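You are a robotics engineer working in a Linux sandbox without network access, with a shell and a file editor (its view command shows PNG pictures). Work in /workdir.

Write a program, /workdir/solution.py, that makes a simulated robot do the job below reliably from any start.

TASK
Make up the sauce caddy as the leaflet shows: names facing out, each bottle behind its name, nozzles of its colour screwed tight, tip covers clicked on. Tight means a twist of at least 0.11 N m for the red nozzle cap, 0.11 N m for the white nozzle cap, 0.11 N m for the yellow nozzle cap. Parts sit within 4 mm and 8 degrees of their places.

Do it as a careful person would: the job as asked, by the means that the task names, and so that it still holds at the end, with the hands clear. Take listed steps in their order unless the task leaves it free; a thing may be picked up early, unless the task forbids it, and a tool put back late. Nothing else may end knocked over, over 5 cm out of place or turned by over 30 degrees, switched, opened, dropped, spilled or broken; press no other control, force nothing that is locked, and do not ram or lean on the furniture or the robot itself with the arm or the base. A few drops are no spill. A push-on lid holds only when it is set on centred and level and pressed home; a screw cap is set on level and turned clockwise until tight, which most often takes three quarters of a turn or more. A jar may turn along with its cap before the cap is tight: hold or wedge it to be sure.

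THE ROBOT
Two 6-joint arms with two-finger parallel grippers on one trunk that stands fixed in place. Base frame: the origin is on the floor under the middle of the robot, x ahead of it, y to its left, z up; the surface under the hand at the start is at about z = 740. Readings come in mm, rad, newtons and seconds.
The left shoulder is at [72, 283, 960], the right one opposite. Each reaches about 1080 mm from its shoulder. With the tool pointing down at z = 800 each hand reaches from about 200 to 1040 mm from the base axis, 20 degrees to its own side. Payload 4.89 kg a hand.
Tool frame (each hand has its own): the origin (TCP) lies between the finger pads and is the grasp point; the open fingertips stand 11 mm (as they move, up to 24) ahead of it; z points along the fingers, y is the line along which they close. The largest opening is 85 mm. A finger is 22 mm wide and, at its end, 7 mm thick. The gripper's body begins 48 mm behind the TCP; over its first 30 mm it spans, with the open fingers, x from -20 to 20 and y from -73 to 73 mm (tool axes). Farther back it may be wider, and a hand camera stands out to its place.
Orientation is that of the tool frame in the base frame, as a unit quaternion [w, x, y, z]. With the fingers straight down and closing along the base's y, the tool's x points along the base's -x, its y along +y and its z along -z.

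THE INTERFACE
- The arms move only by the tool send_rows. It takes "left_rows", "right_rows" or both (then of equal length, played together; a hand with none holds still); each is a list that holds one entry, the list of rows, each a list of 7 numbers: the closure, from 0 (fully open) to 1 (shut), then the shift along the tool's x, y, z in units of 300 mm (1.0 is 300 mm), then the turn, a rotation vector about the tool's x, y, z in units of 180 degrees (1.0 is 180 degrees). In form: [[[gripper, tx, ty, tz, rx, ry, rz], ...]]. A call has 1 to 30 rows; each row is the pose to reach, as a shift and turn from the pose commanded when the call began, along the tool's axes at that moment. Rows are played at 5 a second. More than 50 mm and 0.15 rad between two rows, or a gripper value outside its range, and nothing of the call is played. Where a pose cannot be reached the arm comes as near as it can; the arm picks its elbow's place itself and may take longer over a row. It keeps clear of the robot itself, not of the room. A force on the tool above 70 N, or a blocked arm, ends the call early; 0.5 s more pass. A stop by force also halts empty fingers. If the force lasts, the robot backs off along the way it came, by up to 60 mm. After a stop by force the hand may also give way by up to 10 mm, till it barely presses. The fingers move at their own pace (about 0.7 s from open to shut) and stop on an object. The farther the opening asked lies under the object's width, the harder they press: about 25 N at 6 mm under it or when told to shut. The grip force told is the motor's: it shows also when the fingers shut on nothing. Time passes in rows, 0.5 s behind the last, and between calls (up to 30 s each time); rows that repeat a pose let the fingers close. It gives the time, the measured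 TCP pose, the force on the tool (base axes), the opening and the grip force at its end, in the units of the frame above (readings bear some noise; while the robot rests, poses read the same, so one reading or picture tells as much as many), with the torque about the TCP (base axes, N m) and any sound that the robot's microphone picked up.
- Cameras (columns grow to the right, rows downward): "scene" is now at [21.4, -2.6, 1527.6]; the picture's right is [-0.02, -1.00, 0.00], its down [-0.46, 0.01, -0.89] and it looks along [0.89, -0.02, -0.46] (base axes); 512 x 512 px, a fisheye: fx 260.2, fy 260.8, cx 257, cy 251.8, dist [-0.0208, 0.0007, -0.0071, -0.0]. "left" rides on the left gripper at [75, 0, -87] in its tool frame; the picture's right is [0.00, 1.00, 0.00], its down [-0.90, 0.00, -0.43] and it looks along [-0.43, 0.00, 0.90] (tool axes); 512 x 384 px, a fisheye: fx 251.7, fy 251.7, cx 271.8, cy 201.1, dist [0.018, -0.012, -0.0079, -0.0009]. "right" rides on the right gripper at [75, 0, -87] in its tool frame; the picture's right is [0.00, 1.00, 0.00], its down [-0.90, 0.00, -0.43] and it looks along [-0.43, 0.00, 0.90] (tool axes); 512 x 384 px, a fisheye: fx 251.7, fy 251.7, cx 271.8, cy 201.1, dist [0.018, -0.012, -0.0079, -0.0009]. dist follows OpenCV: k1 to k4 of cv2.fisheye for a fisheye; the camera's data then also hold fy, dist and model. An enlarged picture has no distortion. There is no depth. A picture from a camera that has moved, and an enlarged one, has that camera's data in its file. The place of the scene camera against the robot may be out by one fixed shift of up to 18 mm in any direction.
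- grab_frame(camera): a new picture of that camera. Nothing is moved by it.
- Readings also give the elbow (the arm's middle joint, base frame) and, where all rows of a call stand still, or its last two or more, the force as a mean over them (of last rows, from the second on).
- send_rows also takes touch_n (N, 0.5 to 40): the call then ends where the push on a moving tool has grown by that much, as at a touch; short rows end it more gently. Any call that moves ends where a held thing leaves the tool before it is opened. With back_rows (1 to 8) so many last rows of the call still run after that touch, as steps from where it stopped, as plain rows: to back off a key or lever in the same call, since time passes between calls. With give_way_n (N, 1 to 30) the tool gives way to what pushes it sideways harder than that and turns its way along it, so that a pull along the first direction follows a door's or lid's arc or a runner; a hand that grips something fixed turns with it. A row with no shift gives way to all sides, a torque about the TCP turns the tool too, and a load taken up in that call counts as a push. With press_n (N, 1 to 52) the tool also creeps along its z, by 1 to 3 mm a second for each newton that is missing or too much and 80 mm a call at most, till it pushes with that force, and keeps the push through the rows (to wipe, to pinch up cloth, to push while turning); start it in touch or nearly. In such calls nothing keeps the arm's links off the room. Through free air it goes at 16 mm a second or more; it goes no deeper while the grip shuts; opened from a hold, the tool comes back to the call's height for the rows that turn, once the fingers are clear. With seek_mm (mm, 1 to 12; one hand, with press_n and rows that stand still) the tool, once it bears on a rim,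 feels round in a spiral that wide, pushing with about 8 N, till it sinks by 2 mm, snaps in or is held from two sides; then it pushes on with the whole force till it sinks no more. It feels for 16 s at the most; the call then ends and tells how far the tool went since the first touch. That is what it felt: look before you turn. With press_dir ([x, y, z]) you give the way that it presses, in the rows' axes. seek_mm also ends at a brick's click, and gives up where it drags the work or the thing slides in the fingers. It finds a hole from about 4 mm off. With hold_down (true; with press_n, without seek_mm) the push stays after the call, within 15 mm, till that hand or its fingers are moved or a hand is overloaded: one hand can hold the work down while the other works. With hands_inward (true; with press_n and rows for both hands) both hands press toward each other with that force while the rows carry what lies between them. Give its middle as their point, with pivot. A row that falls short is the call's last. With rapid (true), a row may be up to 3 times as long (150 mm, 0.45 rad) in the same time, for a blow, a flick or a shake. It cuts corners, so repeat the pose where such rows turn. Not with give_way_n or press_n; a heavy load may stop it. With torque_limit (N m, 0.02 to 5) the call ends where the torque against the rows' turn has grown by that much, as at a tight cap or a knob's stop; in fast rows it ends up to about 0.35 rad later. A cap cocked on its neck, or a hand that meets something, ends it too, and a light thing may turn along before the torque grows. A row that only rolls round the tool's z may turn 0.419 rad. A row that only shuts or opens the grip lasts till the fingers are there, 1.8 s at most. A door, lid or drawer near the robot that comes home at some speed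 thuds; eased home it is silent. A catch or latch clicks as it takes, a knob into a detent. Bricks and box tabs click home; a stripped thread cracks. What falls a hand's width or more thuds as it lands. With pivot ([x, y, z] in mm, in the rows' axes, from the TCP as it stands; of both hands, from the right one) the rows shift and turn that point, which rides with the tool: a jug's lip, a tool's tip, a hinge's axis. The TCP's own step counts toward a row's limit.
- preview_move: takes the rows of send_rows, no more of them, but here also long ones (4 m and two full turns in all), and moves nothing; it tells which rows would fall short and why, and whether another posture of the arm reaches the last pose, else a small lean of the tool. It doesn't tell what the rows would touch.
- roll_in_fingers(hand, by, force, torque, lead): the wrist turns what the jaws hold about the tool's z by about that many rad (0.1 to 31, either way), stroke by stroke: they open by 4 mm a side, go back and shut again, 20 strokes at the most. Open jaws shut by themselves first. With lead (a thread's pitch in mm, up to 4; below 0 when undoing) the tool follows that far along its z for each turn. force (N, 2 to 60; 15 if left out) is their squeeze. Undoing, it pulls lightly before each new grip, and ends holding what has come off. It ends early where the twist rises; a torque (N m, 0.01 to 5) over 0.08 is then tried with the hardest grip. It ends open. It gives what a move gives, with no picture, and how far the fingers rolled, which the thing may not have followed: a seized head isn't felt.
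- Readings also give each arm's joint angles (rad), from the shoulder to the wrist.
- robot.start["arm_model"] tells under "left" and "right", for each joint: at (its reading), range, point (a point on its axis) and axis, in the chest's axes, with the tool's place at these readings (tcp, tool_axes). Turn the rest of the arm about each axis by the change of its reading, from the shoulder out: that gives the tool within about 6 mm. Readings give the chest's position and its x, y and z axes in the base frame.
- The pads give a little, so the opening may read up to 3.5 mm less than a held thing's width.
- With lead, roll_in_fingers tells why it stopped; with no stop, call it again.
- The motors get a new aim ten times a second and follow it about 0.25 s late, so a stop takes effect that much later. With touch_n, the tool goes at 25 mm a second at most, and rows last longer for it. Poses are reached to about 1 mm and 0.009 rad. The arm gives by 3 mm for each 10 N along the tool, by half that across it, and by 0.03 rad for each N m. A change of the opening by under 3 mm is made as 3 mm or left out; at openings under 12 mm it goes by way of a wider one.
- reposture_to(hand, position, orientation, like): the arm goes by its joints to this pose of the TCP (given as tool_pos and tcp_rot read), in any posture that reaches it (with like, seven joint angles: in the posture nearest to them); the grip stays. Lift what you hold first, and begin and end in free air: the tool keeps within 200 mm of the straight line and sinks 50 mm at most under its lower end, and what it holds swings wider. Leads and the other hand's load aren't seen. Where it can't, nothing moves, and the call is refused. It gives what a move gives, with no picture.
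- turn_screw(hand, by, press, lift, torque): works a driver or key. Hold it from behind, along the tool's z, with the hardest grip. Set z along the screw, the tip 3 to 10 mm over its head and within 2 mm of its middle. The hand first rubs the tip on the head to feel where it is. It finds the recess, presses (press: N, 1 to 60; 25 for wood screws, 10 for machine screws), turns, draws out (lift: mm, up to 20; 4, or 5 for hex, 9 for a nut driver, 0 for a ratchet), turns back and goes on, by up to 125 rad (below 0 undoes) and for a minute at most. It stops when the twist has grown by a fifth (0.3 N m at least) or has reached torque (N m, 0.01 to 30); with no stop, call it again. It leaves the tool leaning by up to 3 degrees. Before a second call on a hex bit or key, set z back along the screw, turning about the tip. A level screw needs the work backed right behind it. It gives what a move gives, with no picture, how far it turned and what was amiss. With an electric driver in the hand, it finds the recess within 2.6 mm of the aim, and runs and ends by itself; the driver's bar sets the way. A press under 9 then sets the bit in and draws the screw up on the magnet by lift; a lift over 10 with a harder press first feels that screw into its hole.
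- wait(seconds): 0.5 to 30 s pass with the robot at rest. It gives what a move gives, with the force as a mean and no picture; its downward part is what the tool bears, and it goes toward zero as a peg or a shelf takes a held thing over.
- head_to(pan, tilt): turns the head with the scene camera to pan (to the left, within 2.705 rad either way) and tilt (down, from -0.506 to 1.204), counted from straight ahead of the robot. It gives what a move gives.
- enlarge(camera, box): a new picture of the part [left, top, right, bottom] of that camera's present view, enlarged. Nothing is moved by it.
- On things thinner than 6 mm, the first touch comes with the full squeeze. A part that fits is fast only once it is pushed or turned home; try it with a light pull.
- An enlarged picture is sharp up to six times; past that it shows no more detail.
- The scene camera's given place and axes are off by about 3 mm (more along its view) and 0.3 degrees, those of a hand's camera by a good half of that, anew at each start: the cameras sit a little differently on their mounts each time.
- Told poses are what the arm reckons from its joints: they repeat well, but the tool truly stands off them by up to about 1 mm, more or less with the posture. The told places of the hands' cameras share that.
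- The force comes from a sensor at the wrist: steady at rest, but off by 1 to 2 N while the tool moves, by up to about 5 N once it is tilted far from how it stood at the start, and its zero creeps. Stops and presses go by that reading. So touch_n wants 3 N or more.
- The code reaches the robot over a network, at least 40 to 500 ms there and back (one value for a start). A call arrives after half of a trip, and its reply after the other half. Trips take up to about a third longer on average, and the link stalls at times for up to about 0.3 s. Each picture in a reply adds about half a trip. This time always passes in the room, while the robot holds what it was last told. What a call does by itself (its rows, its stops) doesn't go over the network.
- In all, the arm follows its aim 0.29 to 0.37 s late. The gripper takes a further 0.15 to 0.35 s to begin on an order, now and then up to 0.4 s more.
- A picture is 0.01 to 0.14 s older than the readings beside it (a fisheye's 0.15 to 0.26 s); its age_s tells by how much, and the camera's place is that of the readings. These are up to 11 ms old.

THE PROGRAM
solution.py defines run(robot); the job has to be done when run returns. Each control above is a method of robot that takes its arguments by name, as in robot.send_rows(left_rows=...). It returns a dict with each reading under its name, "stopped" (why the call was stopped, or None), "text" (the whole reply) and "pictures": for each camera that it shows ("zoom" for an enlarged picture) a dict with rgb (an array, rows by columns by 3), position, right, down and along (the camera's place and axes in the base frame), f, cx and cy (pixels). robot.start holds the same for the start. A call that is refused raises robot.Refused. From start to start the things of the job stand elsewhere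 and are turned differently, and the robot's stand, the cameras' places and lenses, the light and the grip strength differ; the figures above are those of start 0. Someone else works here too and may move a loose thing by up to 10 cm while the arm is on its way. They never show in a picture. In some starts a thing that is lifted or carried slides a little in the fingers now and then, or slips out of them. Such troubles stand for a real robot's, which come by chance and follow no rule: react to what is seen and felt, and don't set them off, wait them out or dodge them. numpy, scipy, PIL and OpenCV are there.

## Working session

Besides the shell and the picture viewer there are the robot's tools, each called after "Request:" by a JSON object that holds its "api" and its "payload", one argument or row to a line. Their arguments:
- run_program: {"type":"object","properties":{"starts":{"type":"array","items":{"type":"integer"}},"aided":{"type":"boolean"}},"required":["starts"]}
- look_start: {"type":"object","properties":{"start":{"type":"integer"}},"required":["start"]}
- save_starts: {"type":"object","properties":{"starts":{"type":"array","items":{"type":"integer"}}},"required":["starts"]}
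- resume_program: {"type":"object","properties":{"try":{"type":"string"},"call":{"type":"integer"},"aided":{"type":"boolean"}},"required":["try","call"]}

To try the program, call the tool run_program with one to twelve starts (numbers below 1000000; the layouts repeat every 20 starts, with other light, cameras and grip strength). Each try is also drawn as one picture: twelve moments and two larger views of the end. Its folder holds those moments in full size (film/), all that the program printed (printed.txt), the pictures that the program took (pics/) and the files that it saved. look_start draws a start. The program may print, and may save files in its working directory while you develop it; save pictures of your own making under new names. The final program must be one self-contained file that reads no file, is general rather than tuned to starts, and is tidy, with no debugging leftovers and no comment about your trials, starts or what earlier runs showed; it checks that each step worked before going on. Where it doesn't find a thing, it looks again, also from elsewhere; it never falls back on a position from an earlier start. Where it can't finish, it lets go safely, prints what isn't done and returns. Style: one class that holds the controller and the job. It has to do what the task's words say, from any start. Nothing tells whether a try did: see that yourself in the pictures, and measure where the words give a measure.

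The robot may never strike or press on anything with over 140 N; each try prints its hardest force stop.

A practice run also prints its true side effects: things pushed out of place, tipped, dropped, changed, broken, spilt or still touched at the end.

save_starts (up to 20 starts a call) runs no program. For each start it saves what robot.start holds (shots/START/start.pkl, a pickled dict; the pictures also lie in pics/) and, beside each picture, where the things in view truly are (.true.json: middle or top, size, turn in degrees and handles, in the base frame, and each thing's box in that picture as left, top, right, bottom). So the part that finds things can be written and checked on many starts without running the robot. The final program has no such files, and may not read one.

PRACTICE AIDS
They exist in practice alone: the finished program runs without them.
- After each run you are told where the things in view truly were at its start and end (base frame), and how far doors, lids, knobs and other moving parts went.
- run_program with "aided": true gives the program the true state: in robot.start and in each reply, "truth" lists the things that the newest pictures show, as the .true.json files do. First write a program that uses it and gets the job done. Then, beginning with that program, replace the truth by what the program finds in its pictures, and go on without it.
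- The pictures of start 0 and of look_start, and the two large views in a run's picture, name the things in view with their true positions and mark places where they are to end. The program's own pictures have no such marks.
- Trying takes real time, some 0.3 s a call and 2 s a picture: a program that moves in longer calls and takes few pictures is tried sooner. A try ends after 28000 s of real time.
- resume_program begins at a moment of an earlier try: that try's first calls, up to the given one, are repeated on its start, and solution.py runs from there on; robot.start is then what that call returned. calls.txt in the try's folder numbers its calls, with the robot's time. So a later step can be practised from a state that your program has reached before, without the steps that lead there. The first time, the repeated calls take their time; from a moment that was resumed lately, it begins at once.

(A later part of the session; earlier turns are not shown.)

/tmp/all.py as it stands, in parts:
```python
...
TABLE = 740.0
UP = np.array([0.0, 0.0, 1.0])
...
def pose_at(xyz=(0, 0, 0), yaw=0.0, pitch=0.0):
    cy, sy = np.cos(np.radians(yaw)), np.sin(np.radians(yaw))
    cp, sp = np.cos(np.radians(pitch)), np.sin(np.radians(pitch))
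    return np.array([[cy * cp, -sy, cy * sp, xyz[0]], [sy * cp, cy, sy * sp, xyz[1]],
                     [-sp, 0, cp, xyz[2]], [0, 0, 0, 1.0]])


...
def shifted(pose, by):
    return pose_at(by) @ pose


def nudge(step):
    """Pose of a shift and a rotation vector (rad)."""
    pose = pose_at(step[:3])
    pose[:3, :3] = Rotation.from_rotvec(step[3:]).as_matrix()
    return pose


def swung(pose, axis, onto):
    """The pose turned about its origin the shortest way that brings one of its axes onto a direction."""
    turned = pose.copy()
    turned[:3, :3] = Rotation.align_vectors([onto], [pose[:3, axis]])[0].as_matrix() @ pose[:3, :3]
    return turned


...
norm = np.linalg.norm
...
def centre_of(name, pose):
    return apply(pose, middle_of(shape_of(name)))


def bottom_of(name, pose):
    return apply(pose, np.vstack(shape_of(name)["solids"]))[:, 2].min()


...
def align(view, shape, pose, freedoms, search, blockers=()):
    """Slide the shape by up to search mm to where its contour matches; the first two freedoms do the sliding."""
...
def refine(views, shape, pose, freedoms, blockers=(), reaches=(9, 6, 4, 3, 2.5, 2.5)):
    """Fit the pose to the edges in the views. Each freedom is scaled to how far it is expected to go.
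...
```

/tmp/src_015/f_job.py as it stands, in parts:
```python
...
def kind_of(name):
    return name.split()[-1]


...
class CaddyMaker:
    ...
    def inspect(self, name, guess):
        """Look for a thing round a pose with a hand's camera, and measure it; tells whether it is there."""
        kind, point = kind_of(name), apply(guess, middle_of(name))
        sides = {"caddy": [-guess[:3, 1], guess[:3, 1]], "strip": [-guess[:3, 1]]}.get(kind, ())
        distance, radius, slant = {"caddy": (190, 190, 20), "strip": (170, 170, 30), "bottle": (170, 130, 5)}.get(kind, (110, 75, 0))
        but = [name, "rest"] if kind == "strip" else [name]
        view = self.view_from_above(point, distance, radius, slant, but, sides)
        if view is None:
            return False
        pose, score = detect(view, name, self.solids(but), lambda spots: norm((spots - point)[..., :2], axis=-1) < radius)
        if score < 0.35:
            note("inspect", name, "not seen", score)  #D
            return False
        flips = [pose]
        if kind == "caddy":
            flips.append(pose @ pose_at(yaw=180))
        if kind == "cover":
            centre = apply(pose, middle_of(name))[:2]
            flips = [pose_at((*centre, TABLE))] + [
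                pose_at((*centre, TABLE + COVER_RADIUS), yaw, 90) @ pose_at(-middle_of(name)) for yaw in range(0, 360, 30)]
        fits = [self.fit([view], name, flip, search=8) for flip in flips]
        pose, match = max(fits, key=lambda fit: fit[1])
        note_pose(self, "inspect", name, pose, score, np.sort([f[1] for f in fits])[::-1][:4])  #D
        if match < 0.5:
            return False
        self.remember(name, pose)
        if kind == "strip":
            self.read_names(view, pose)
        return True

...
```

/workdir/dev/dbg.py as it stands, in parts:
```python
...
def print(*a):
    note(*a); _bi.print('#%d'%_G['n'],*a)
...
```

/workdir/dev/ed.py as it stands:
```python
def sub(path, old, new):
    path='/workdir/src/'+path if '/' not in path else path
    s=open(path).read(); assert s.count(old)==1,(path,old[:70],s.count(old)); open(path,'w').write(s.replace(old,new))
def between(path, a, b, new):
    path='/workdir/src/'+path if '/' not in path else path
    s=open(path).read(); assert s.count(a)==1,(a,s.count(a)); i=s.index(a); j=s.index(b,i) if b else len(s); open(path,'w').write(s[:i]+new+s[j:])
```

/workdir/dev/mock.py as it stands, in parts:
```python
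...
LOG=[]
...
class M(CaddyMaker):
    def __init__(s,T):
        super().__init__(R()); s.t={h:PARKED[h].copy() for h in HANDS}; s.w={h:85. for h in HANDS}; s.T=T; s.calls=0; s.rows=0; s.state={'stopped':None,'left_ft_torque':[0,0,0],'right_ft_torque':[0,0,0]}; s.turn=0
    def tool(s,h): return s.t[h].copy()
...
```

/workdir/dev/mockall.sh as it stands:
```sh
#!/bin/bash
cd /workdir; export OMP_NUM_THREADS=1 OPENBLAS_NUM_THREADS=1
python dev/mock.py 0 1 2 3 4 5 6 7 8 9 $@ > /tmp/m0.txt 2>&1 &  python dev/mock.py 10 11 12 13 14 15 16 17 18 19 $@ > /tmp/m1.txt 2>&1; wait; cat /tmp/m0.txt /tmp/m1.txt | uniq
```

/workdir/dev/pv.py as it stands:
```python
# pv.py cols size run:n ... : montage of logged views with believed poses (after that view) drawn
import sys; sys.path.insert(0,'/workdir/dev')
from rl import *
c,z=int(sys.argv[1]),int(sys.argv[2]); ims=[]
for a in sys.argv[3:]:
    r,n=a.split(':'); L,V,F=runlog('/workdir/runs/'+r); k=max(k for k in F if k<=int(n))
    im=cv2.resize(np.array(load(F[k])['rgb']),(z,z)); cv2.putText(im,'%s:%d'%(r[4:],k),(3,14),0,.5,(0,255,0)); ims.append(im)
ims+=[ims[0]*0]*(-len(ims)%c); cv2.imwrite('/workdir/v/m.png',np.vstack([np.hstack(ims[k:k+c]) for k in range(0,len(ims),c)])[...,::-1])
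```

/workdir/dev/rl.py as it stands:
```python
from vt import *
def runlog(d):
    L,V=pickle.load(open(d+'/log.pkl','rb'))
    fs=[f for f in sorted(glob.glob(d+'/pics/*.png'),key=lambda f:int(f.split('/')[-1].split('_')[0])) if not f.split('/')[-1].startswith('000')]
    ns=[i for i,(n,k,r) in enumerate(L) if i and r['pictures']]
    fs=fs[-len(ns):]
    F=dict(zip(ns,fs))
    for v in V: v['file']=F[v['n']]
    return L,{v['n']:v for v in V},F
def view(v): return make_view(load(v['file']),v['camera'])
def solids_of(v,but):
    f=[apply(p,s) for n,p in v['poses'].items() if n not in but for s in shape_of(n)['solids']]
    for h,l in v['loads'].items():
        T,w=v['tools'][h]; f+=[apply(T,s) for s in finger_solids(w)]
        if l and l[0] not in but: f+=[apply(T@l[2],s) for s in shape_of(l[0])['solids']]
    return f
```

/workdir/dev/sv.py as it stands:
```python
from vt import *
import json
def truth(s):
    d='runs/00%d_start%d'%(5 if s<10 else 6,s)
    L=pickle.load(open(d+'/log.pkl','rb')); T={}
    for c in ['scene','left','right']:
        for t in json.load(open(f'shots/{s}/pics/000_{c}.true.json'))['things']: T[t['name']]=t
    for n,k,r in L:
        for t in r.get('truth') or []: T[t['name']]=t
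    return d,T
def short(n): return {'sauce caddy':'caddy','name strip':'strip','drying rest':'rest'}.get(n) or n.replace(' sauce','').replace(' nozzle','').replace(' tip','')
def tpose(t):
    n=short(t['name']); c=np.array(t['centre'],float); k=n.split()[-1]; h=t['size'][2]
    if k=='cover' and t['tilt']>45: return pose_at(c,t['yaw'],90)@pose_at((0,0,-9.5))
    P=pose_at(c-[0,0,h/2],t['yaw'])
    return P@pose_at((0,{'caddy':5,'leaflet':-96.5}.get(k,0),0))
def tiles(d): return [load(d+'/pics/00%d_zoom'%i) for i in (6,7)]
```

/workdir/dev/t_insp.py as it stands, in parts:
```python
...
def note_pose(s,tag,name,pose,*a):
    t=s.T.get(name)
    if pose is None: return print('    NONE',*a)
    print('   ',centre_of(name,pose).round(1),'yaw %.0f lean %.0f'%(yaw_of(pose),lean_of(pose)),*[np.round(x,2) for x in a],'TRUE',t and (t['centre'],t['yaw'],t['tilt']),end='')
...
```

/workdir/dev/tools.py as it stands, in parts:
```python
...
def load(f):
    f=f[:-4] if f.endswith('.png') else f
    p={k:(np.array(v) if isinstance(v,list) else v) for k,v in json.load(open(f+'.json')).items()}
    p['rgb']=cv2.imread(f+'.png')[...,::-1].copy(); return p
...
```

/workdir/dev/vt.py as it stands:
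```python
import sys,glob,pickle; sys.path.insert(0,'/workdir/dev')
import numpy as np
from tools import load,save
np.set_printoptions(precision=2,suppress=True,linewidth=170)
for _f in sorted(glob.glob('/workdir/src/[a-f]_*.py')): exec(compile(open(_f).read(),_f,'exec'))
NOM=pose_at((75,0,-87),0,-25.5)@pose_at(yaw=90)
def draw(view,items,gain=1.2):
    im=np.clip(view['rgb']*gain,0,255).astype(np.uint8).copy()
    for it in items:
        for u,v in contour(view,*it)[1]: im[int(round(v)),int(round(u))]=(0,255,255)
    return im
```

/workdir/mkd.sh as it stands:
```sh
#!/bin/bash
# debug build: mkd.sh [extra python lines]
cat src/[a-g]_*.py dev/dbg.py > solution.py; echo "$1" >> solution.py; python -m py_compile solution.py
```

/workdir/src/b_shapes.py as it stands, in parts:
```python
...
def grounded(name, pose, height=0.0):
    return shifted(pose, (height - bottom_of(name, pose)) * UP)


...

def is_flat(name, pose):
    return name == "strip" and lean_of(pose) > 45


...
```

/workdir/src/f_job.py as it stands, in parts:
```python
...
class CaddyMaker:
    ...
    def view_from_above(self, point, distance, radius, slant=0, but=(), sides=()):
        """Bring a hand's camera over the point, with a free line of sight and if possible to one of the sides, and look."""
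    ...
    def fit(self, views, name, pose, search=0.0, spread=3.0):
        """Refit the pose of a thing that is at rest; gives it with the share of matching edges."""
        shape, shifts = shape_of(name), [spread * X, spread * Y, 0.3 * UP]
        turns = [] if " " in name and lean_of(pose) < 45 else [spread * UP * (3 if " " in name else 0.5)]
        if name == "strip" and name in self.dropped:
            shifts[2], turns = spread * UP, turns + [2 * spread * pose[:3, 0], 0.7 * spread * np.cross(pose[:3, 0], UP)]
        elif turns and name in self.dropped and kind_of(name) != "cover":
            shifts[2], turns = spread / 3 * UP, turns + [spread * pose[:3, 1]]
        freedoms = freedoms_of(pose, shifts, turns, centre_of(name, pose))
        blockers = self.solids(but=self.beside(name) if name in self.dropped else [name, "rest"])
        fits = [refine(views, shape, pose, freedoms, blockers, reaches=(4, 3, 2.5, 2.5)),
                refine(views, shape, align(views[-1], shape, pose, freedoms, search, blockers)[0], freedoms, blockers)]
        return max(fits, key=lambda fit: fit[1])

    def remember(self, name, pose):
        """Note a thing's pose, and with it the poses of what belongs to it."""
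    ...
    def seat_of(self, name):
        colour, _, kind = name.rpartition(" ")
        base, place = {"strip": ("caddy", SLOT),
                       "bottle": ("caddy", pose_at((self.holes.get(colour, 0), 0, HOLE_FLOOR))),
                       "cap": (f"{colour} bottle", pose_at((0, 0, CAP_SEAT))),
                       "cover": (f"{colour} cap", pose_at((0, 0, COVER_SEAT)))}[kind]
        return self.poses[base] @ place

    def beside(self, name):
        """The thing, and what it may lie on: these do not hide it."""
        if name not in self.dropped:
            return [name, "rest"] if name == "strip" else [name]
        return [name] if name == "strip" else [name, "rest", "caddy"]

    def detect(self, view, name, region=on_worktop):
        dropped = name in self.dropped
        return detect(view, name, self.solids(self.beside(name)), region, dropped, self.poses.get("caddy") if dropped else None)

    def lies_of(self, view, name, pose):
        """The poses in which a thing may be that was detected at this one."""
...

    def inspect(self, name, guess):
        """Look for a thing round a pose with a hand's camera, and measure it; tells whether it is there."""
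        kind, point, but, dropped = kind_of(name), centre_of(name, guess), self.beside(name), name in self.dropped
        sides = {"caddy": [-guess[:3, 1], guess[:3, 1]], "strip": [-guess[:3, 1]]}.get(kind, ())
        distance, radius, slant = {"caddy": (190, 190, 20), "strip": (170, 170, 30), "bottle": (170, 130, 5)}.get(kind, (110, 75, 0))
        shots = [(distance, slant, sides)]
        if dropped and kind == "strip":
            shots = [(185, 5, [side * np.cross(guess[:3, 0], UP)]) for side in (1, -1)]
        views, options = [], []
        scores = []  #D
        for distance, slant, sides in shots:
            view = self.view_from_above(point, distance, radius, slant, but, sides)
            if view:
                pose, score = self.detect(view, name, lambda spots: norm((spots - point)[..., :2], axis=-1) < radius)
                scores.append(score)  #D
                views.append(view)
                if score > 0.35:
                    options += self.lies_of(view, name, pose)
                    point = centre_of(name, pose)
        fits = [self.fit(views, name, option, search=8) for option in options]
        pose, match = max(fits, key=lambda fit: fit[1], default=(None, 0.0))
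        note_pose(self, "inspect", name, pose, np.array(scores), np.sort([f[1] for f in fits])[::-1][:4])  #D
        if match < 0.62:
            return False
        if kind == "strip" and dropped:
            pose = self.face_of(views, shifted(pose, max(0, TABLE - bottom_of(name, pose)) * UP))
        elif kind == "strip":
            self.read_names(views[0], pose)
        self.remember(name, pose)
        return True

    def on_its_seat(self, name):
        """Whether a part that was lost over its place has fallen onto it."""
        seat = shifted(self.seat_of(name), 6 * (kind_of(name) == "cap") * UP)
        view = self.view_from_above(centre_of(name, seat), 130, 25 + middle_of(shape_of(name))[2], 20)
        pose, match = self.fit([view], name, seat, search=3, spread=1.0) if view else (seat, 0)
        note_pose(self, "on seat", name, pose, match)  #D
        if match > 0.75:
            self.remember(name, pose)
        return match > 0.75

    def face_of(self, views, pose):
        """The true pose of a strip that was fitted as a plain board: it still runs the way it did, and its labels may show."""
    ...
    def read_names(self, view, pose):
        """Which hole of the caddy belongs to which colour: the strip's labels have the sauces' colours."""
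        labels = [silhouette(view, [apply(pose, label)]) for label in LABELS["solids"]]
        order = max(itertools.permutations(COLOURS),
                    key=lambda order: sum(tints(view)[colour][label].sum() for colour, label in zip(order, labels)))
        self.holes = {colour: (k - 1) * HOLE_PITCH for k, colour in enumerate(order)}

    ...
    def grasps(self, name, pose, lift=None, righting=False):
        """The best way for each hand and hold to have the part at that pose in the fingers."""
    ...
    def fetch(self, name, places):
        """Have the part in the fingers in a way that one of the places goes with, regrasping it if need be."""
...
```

View /workdir/v/m.png

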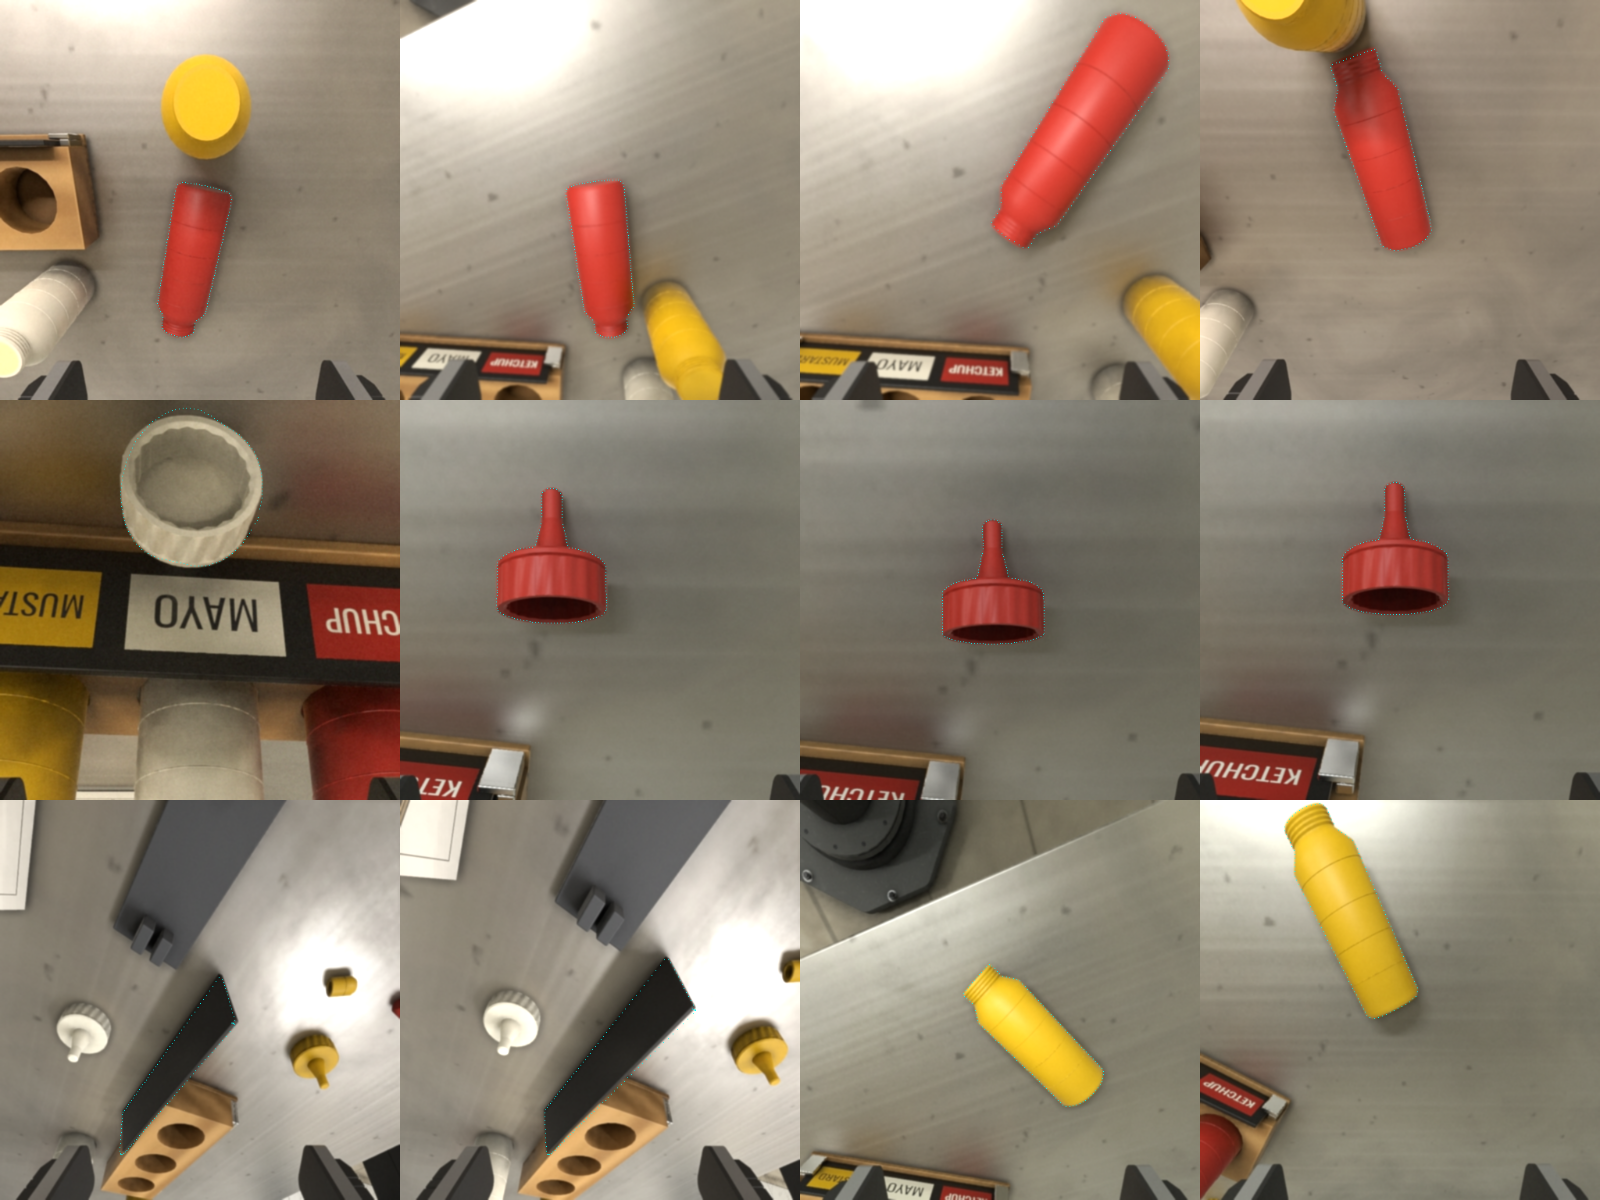

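```bash
cd /workdir; python - <<'E'
import sys; sys.path.insert(0,'dev')
from ed import *
between('f_job.py','    def inspect(','    def on_its_seat(','''    def inspect(self, name, guess):
        """Look for a thing round a pose with a hand's camera, twice if in doubt, and measure it; tells whether it is there."""
        kind, point, but = kind_of(name), centre_of(name, guess), self.beside(name)
        sides = {"caddy": [-guess[:3, 1], guess[:3, 1]], "strip": [-guess[:3, 1]]}.get(kind, ())
        distance, radius, slant = {"caddy": (190, 190, 20), "strip": (170, 170, 30), "bottle": (170, 130, 5)}.get(kind, (110, 75, 0))
        board = kind == "strip" and name in self.dropped
        if board:
            distance, slant, sides = 185, 5, [np.cross(guess[:3, 0], UP)]
        views, options, match = [], [], 0.0
        while len(views) < 2 and (board or not views or 0 < match < 0.8):
            view = self.view_from_above(point, distance, radius, slant, but, sides)
            if view is None:
                break
            views.append(view)
            pose, score = self.detect(view, name, lambda spots: norm((spots - point)[..., :2], axis=-1) < radius)
            if score > 0.35:
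                options += self.lies_of(view, name, pose)
                point = centre_of(name, pose)
            fits = [self.fit(views, name, option, search=8) for option in options]
            pose, match = max(fits, key=lambda fit: fit[1], default=(None, 0.0))
            note_pose(self, "inspect", name, pose, score, np.sort([f[1] for f in fits])[::-1][:4])  #D
            aside = np.cross(view["camera"][:3, 3] - point, UP)
            sides = [-sides[0]] if board else np.outer((1, -1), aside / norm(aside))
        if match < 0.6:
            return False
        if board:
            pose = self.face_of(views, pose)
        elif kind == "strip":
            self.read_names(views[0], pose)
        self.remember(name, pose)
        return True

''')
sub('f_job.py','''        return max(fits, key=lambda fit: fit[1])

    def remember''','''        pose, match = max(fits, key=lambda fit: fit[1])
        return shifted(pose, max(0, TABLE - bottom_of(name, pose)) * UP), match

    def remember''')
E
python dev/t_insp.py 017_start10:strip:53,56 017_start3:strip:51,53 017_start8:strip:52,56 017_start4:strip:55,57 017_start11:red_bottle:102; bash dev/mockall.sh -f | grep -v "made up"
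```

```text
017_start10:strip:53,56    [ 798.6 -234.9  768.1] yaw 88 lean 5 0.62 [0.75 0.71 0.68 0.63] TRUE ([803.0, -180.0, 767.0], -92.0, 10)    [ 802.5 -177.7  767.9] yaw -92 lean 173 0.55 [0.86 0.68 0.65 0.62] TRUE ([803.0, -180.0, 767.0], -92.0, 10) -> True 14.8s
017_start3:strip:51,53    [ 626.6 -302.1  743.9] yaw 102 lean 87 0.76 [1. 1. 1. 1.] TRUE ([626.0, -302.0, 742.0], -82.0, 90)    [ 626.7 -303.   746.1] yaw 91 lean 86 0.65 [0.88 0.88 0.87 0.87] TRUE ([626.0, -302.0, 742.0], -82.0, 90) -> True 21.9s
017_start8:strip:52,56    [784.8 -87.8 755.7] yaw 11 lean 92 0.54 [0.93 0.92 0.88 0.87] TRUE ([784.0, -86.0, 746.0], -57.0, 88)    [798.8 -70.8 771.8] yaw 123 lean 4 0.6 [0.72 0.71 0.7  0.7 ] TRUE ([784.0, -86.0, 746.0], -57.0, 88) -> True 22.3s
017_start4:strip:55,57    [ 656.9 -249.8  744.4] yaw 118 lean 88 0.7 [1.   1.   1.   0.94] TRUE ([657.0, -250.0, 742.0], -79.0, 90)    [ 657.  -249.5  743. ] yaw -81 lean 92 0.73 [0.96 0.95 0.79 0.74] TRUE ([657.0, -250.0, 742.0], -79.0, 90) -> True 20.1s
017_start11:red_bottle:102    [579.6  71.1 767.2] yaw -53 lean 88 0.95 [0.92 0.59 0.15] TRUE ([579.0, 71.0, 765.0], 37.0, 90) -> True 3.0s
Traceback (most recent call last):
  File "/workdir/dev/mock.py", line 102, in <module>
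    for i in [int(a) for a in sys.argv[1:] if a[0]!='-']: go(i,LAY[i] if i<20 else randlay(i))
                                                          ~~^^^^^^^^^^^^^^^^^^^^^^^^^^^^^^^^^^
  File "/workdir/dev/mock.py", line 99, in go
    m.work(); r='ok' if len(m.mounted)==10 else 'FAIL caddy %s %.0f'%(T['caddy'][:2,3],yaw_of(T['caddy']))
    ~~~~~~^^
  File "/tmp/all.py", line 1653, in work
    self.persist(self.survey)
    ~~~~~~~~~~~~^^^^^^^^^^^^^
  File "/tmp/all.py", line 1633, in persist
    return step(*arguments)
  File "/workdir/dev/mock.py", line 68, in survey
    for n in sorted(['strip','caddy']+PARTS,key=lambda n:-s.poses[n][1,3]): s.locate(n)
                                                                            ~~~~~~~~^^^
  File "/workdir/dev/mock.py", line 62, in locate
    t=dict(s.t); s.view_from_above(centre_of(n,s.poses[n]),d,r,sl,[n])
                 ~~~~~~~~~~~~~~~~~^^^^^^^^^^^^^^^^^^^^^^^^^^^^^^^^^^^^
  File "/tmp/all.py", line 955, in view_from_above
    self.travel(hand, tool)
    ~~~~~~~~~~~^^^^^^^^^^^^
  File "/tmp/all.py", line 874, in travel
    return self.follow(hand, way)
           ~~~~~~~~~~~^^^^^^^^^^^
  File "/workdir/dev/mock.py", line 43, in follow
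    super().follow(h,way)
    ~~~~~~~~~~~~~~^^^^^^^
  File "/tmp/all.py", line 790, in follow
    back, force = inv(self.tool(hand)), self.force(hand)
                                        ~~~~~~~~~~^^^^^^
  File "/tmp/all.py", line 768, in force
    return np.array(self.state[hand + "_contact_force"])
                    ~~~~~~~~~~^^^^^^^^^^^^^^^^^^^^^^^^^
KeyError: 'left_contact_force'
Traceback (most recent call last):
  File "/workdir/dev/mock.py", line 102, in <module>
    for i in [int(a) for a in sys.argv[1:] if a[0]!='-']: go(i,LAY[i] if i<20 else randlay(i))
                                                          ~~^^^^^^^^^^^^^^^^^^^^^^^^^^^^^^^^^^
  File "/workdir/dev/mock.py", line 99, in go
    m.work(); r='ok' if len(m.mounted)==10 else 'FAIL caddy %s %.0f'%(T['caddy'][:2,3],yaw_of(T['caddy']))
    ~~~~~~^^
  File "/tmp/all.py", line 1653, in work
    self.persist(self.survey)
    ~~~~~~~~~~~~^^^^^^^^^^^^^
  File "/tmp/all.py", line 1633, in persist
    return step(*arguments)
  File "/workdir/dev/mock.py", line 68, in survey
    for n in sorted(['strip','caddy']+PARTS,key=lambda n:-s.poses[n][1,3]): s.locate(n)
                                                                            ~~~~~~~~^^^
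  File "/workdir/dev/mock.py", line 62, in locate
    t=dict(s.t); s.view_from_above(centre_of(n,s.poses[n]),d,r,sl,[n])
                 ~~~~~~~~~~~~~~~~~^^^^^^^^^^^^^^^^^^^^^^^^^^^^^^^^^^^^
  File "/tmp/all.py", line 955, in view_from_above
    self.travel(hand, tool)
    ~~~~~~~~~~~^^^^^^^^^^^^
  File "/tmp/all.py", line 874, in travel
    return self.follow(hand, way)
           ~~~~~~~~~~~^^^^^^^^^^^
  File "/workdir/dev/mock.py", line 43, in follow
    super().follow(h,way)
    ~~~~~~~~~~~~~~^^^^^^^
  File "/tmp/all.py", line 790, in follow
    back, force = inv(self.tool(hand)), self.force(hand)
                                        ~~~~~~~~~~^^^^^^
  File "/tmp/all.py", line 768, in force
    return np.array(self.state[hand + "_contact_force"])
                    ~~~~~~~~~~^^^^^^^^^^^^^^^^^^^^^^^^^
KeyError: 'left_contact_force'
```

```bash
cd /workdir; sed -i "s/'left_ft_torque':\[0,0,0\],/'left_ft_torque':[0,0,0],'left_contact_force':[0,0,0],'right_contact_force':[0,0,0],/" dev/mock.py; python dev/t_insp.py 017_start8:strip:52 017_start8:strip:56 017_start8:strip:52,56 017_start3:strip:51,53 | cut -c1-150
```

```text
017_start8:strip:52    [784.8 -87.8 755.7] yaw 11 lean 92 0.54 [0.93 0.92 0.88 0.87] TRUE ([784.0, -86.0, 746.0], -57.0, 88) -> True 9.3s
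017_start8:strip:56    [743.4 -14.8 750.1] yaw -2 lean 93 0.6 [0.72 0.71 0.68 0.67] TRUE ([784.0, -86.0, 746.0], -57.0, 88) -> True 9.5s
017_start8:strip:52,56    [784.8 -87.8 755.7] yaw 11 lean 92 0.54 [0.93 0.92 0.88 0.87] TRUE ([784.0, -86.0, 746.0], -57.0, 88)    [798.8 -70.8 771.8]
017_start3:strip:51,53    [ 626.6 -302.1  743.9] yaw 102 lean 87 0.76 [1. 1. 1. 1.] TRUE ([626.0, -302.0, 742.0], -82.0, 90)    [ 626.7 -303.   746.1]
```

View /workdir/v/m.png

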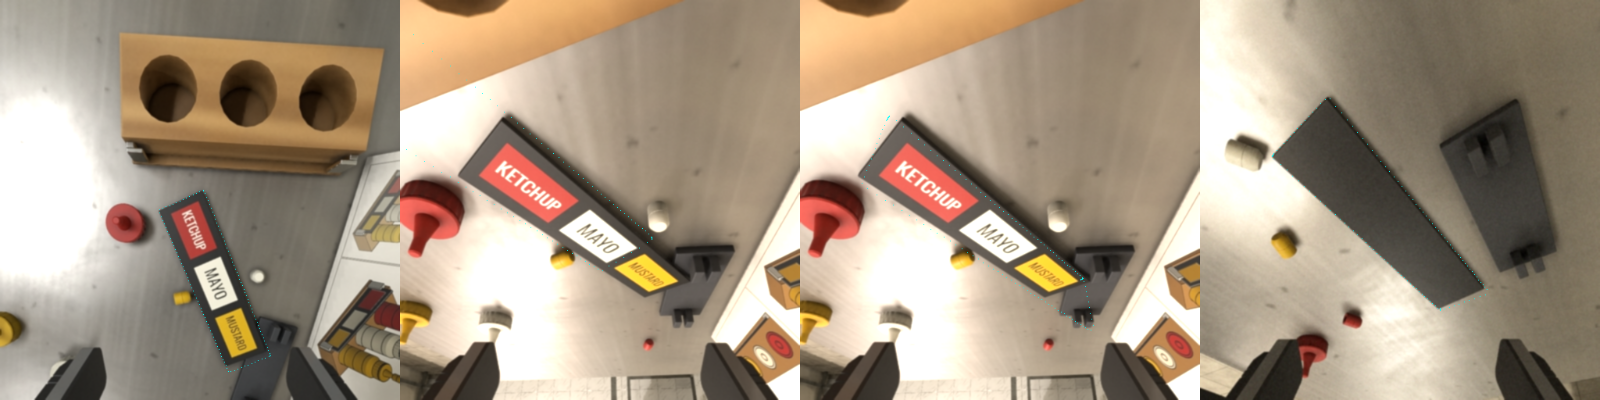

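```bash
cd /workdir; python - <<'E'
import sys; sys.path.insert(0,'dev')
from ed import *
between('f_job.py','        fits = [refine(views, shape, pose, freedoms, blockers, reaches=(4','    def remember','''        fits = [refine(views, shape, pose, freedoms, blockers, reaches=(4, 3, 2.5, 2.5))]
        fits += [refine(views, shape, align(view, shape, pose, freedoms, search, blockers)[0], freedoms, blockers) for view in views]
        pose, match = max(fits, key=lambda fit: fit[1])
        return settled(name, pose), match

''')
sub('b_shapes.py','''def is_flat(''','''def settled(name, pose):
    """A measured pose set right: nothing sinks into the worktop, and a strip that is nearly flat on it is so."""
    if name == "strip" and centre_of(name, pose)[2] < TABLE + 7 and abs(pose[2, 2]) < 0.12 and abs(pose[2, 0]) < 0.025:
        level = swung(pose, 1, pose[2, 1] * UP)
        return grounded(name, shifted(level, centre_of(name, pose) - centre_of(name, level)), TABLE)
    return shifted(pose, max(0, TABLE - bottom_of(name, pose)) * UP)


def is_flat(''')
sub('f_job.py','''            fits = [self.fit(views, name, option, search=8) for option in options]
''','''            fits = [self.fit(views, name, option, search=8) for option in options if len(views) > board]
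''')
E
python dev/t_insp.py 017_start10:strip:53,56 017_start3:strip:51,53 017_start8:strip:52,56 017_start4:strip:55,57; bash dev/mockall.sh -f | grep -v "made up"
```

```text
017_start10:strip:53,56    NONE 0.6242214 []
    [ 802.5 -177.6  767.8] yaw -92 lean 173 0.55 [0.86 0.78 0.78 0.68] TRUE ([803.0, -180.0, 767.0], -92.0, 10) -> True 15.1s
017_start3:strip:51,53    NONE 0.7559396 []
    [ 626.7 -303.   742. ] yaw -90 lean 90 0.65 [0.88 0.88 0.87 0.87] TRUE ([626.0, -302.0, 742.0], -82.0, 90) -> True 19.5s
017_start8:strip:52,56    NONE 0.5369052 []
    [783.2 -87.5 749.2] yaw 108 lean 82 0.6 [0.84 0.72 0.72 0.72] TRUE ([784.0, -86.0, 746.0], -57.0, 88) -> True 19.8s
017_start4:strip:55,57    NONE 0.7037577 []
    [ 657.  -249.5  742. ] yaw 107 lean 90 0.73 [0.96 0.96 0.96 0.8 ] TRUE ([657.0, -250.0, 742.0], -79.0, 90) -> True 17.7s
0 | ok | 274 | calls 505s cpu 11s
1 | ok | 294 | calls 536s cpu 9s
2 | ok | 274 | calls 517s cpu 14s | draw red cap
3 | ok | 289 | calls 534s cpu 17s
4 | ok | 280 | calls 545s cpu 9s
Trouble: the right arm has no free way.
5 | ok | 293 | calls 547s cpu 18s | OUT:rise | cost yellow bottle 8 | draw yellow cap
6 | ok | 294 | calls 540s cpu 11s
7 | ok | 307 | calls 580s cpu 22s | draw strip | draw white bottle | draw yellow cap
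8 | ok | 301 | calls 530s cpu 21s
9 | ok | 266 | calls 474s cpu 16s
10 | ok | 285 | calls 510s cpu 13s | draw white bottle
11 | ok | 284 | calls 505s cpu 10s
12 | ok | 297 | calls 539s cpu 17s | draw red bottle
13 | ok | 277 | calls 526s cpu 12s
Trouble: no hand can get at the yellow bottle.
Giving up: no hand can get at the yellow bottle.
Not done: yellow bottle, red cap, white cap, yellow cap, red cover, white cover, yellow cover.
14 | FAIL caddy [ 768.46 -126.78] -163 | 76 | calls 152s cpu 6s | NOVIEW yellow bottle
15 | ok | 279 | calls 526s cpu 6s
16 | ok | 293 | calls 528s cpu 20s | draw yellow cap
Trouble: no hand can get at the red cap.
Giving up: no hand can get at the red cap.
Not done: red cap, white cap, yellow cap, red cover, white cover, yellow cover.
17 | FAIL caddy [826.97 -69.48] -84 | 120 | calls 224s cpu 19s | NOVIEW red cap | draw strip
18 | ok | 315 | calls 580s cpu 20s | OUT:follow | draw red cap
19 | ok | 288 | calls 555s cpu 14s | draw yellow cap
```

```bash
cd /workdir; cat > /tmp/t.py <<'E'
import sys; sys.argv+=['-v']; sys.path.insert(0,'/workdir/dev')
from mock import *
import mock
for r,n,P in (('017_start4',76,None),('017_start10',56,shifted(grounded('strip',pose_at(yaw=-92)@nudge(np.radians((0,0,0,10,0,0)))),(808,-180,740)))):
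    L,V=pickle.load(open(f'/workdir/runs/{r}/log.pkl','rb')); v=[v for v in V if v['n']<=n][-1]
    T=dict(v['poses']); m=M(T); m.poses=T; m.seen_at=[p[:2,3] for p in T.values()]; m.dropped.add('strip'); m.holes=dict(red=-72,white=0,yellow=72)
    if P is not None: T['strip']=P
    t=time.time(); print(r,centre_of('strip',T['strip']))
    try: print(m.fetch('strip',m.grasps('strip',m.seat_of('strip'),lift=60))[:3])
    except Trouble as e: print(e)
    print(time.time()-t,LOG)
E
python /tmp/t.py
```

```text
017_start4 [ 657.12 -238.25  742.97]
    hand over left (4, 180) [ 650.3  -203.94  760.5   101.24    0.07] [ 600.    0. 1030.  -45.   90.] (0, 180)
   carry strip [28.37 54.44 82.89]
   carry strip [ 88.86  76.39  59.2   33.61  34.48  32.06  33.18  39.41  28.01  37.6   59.28  83.42  96.24 108.83]
(np.float64(2.454477347369166), 'right', (0, 180))
0.49098753929138184 []
017_start10 [ 803.23 -179.83  767.43]
    fetch strip 4.2666894018340935 ('right', (0, 180), array([ 799.39, -187.7 ,  805.88,   88.  ,    0.  ]))
(np.float64(2.4520437410154914), 'right', (0, 180))
0.08777785301208496 []
```

```bash
cd /workdir; ./mkd.sh "CLOSE=0"
```

```text
(no output)
```

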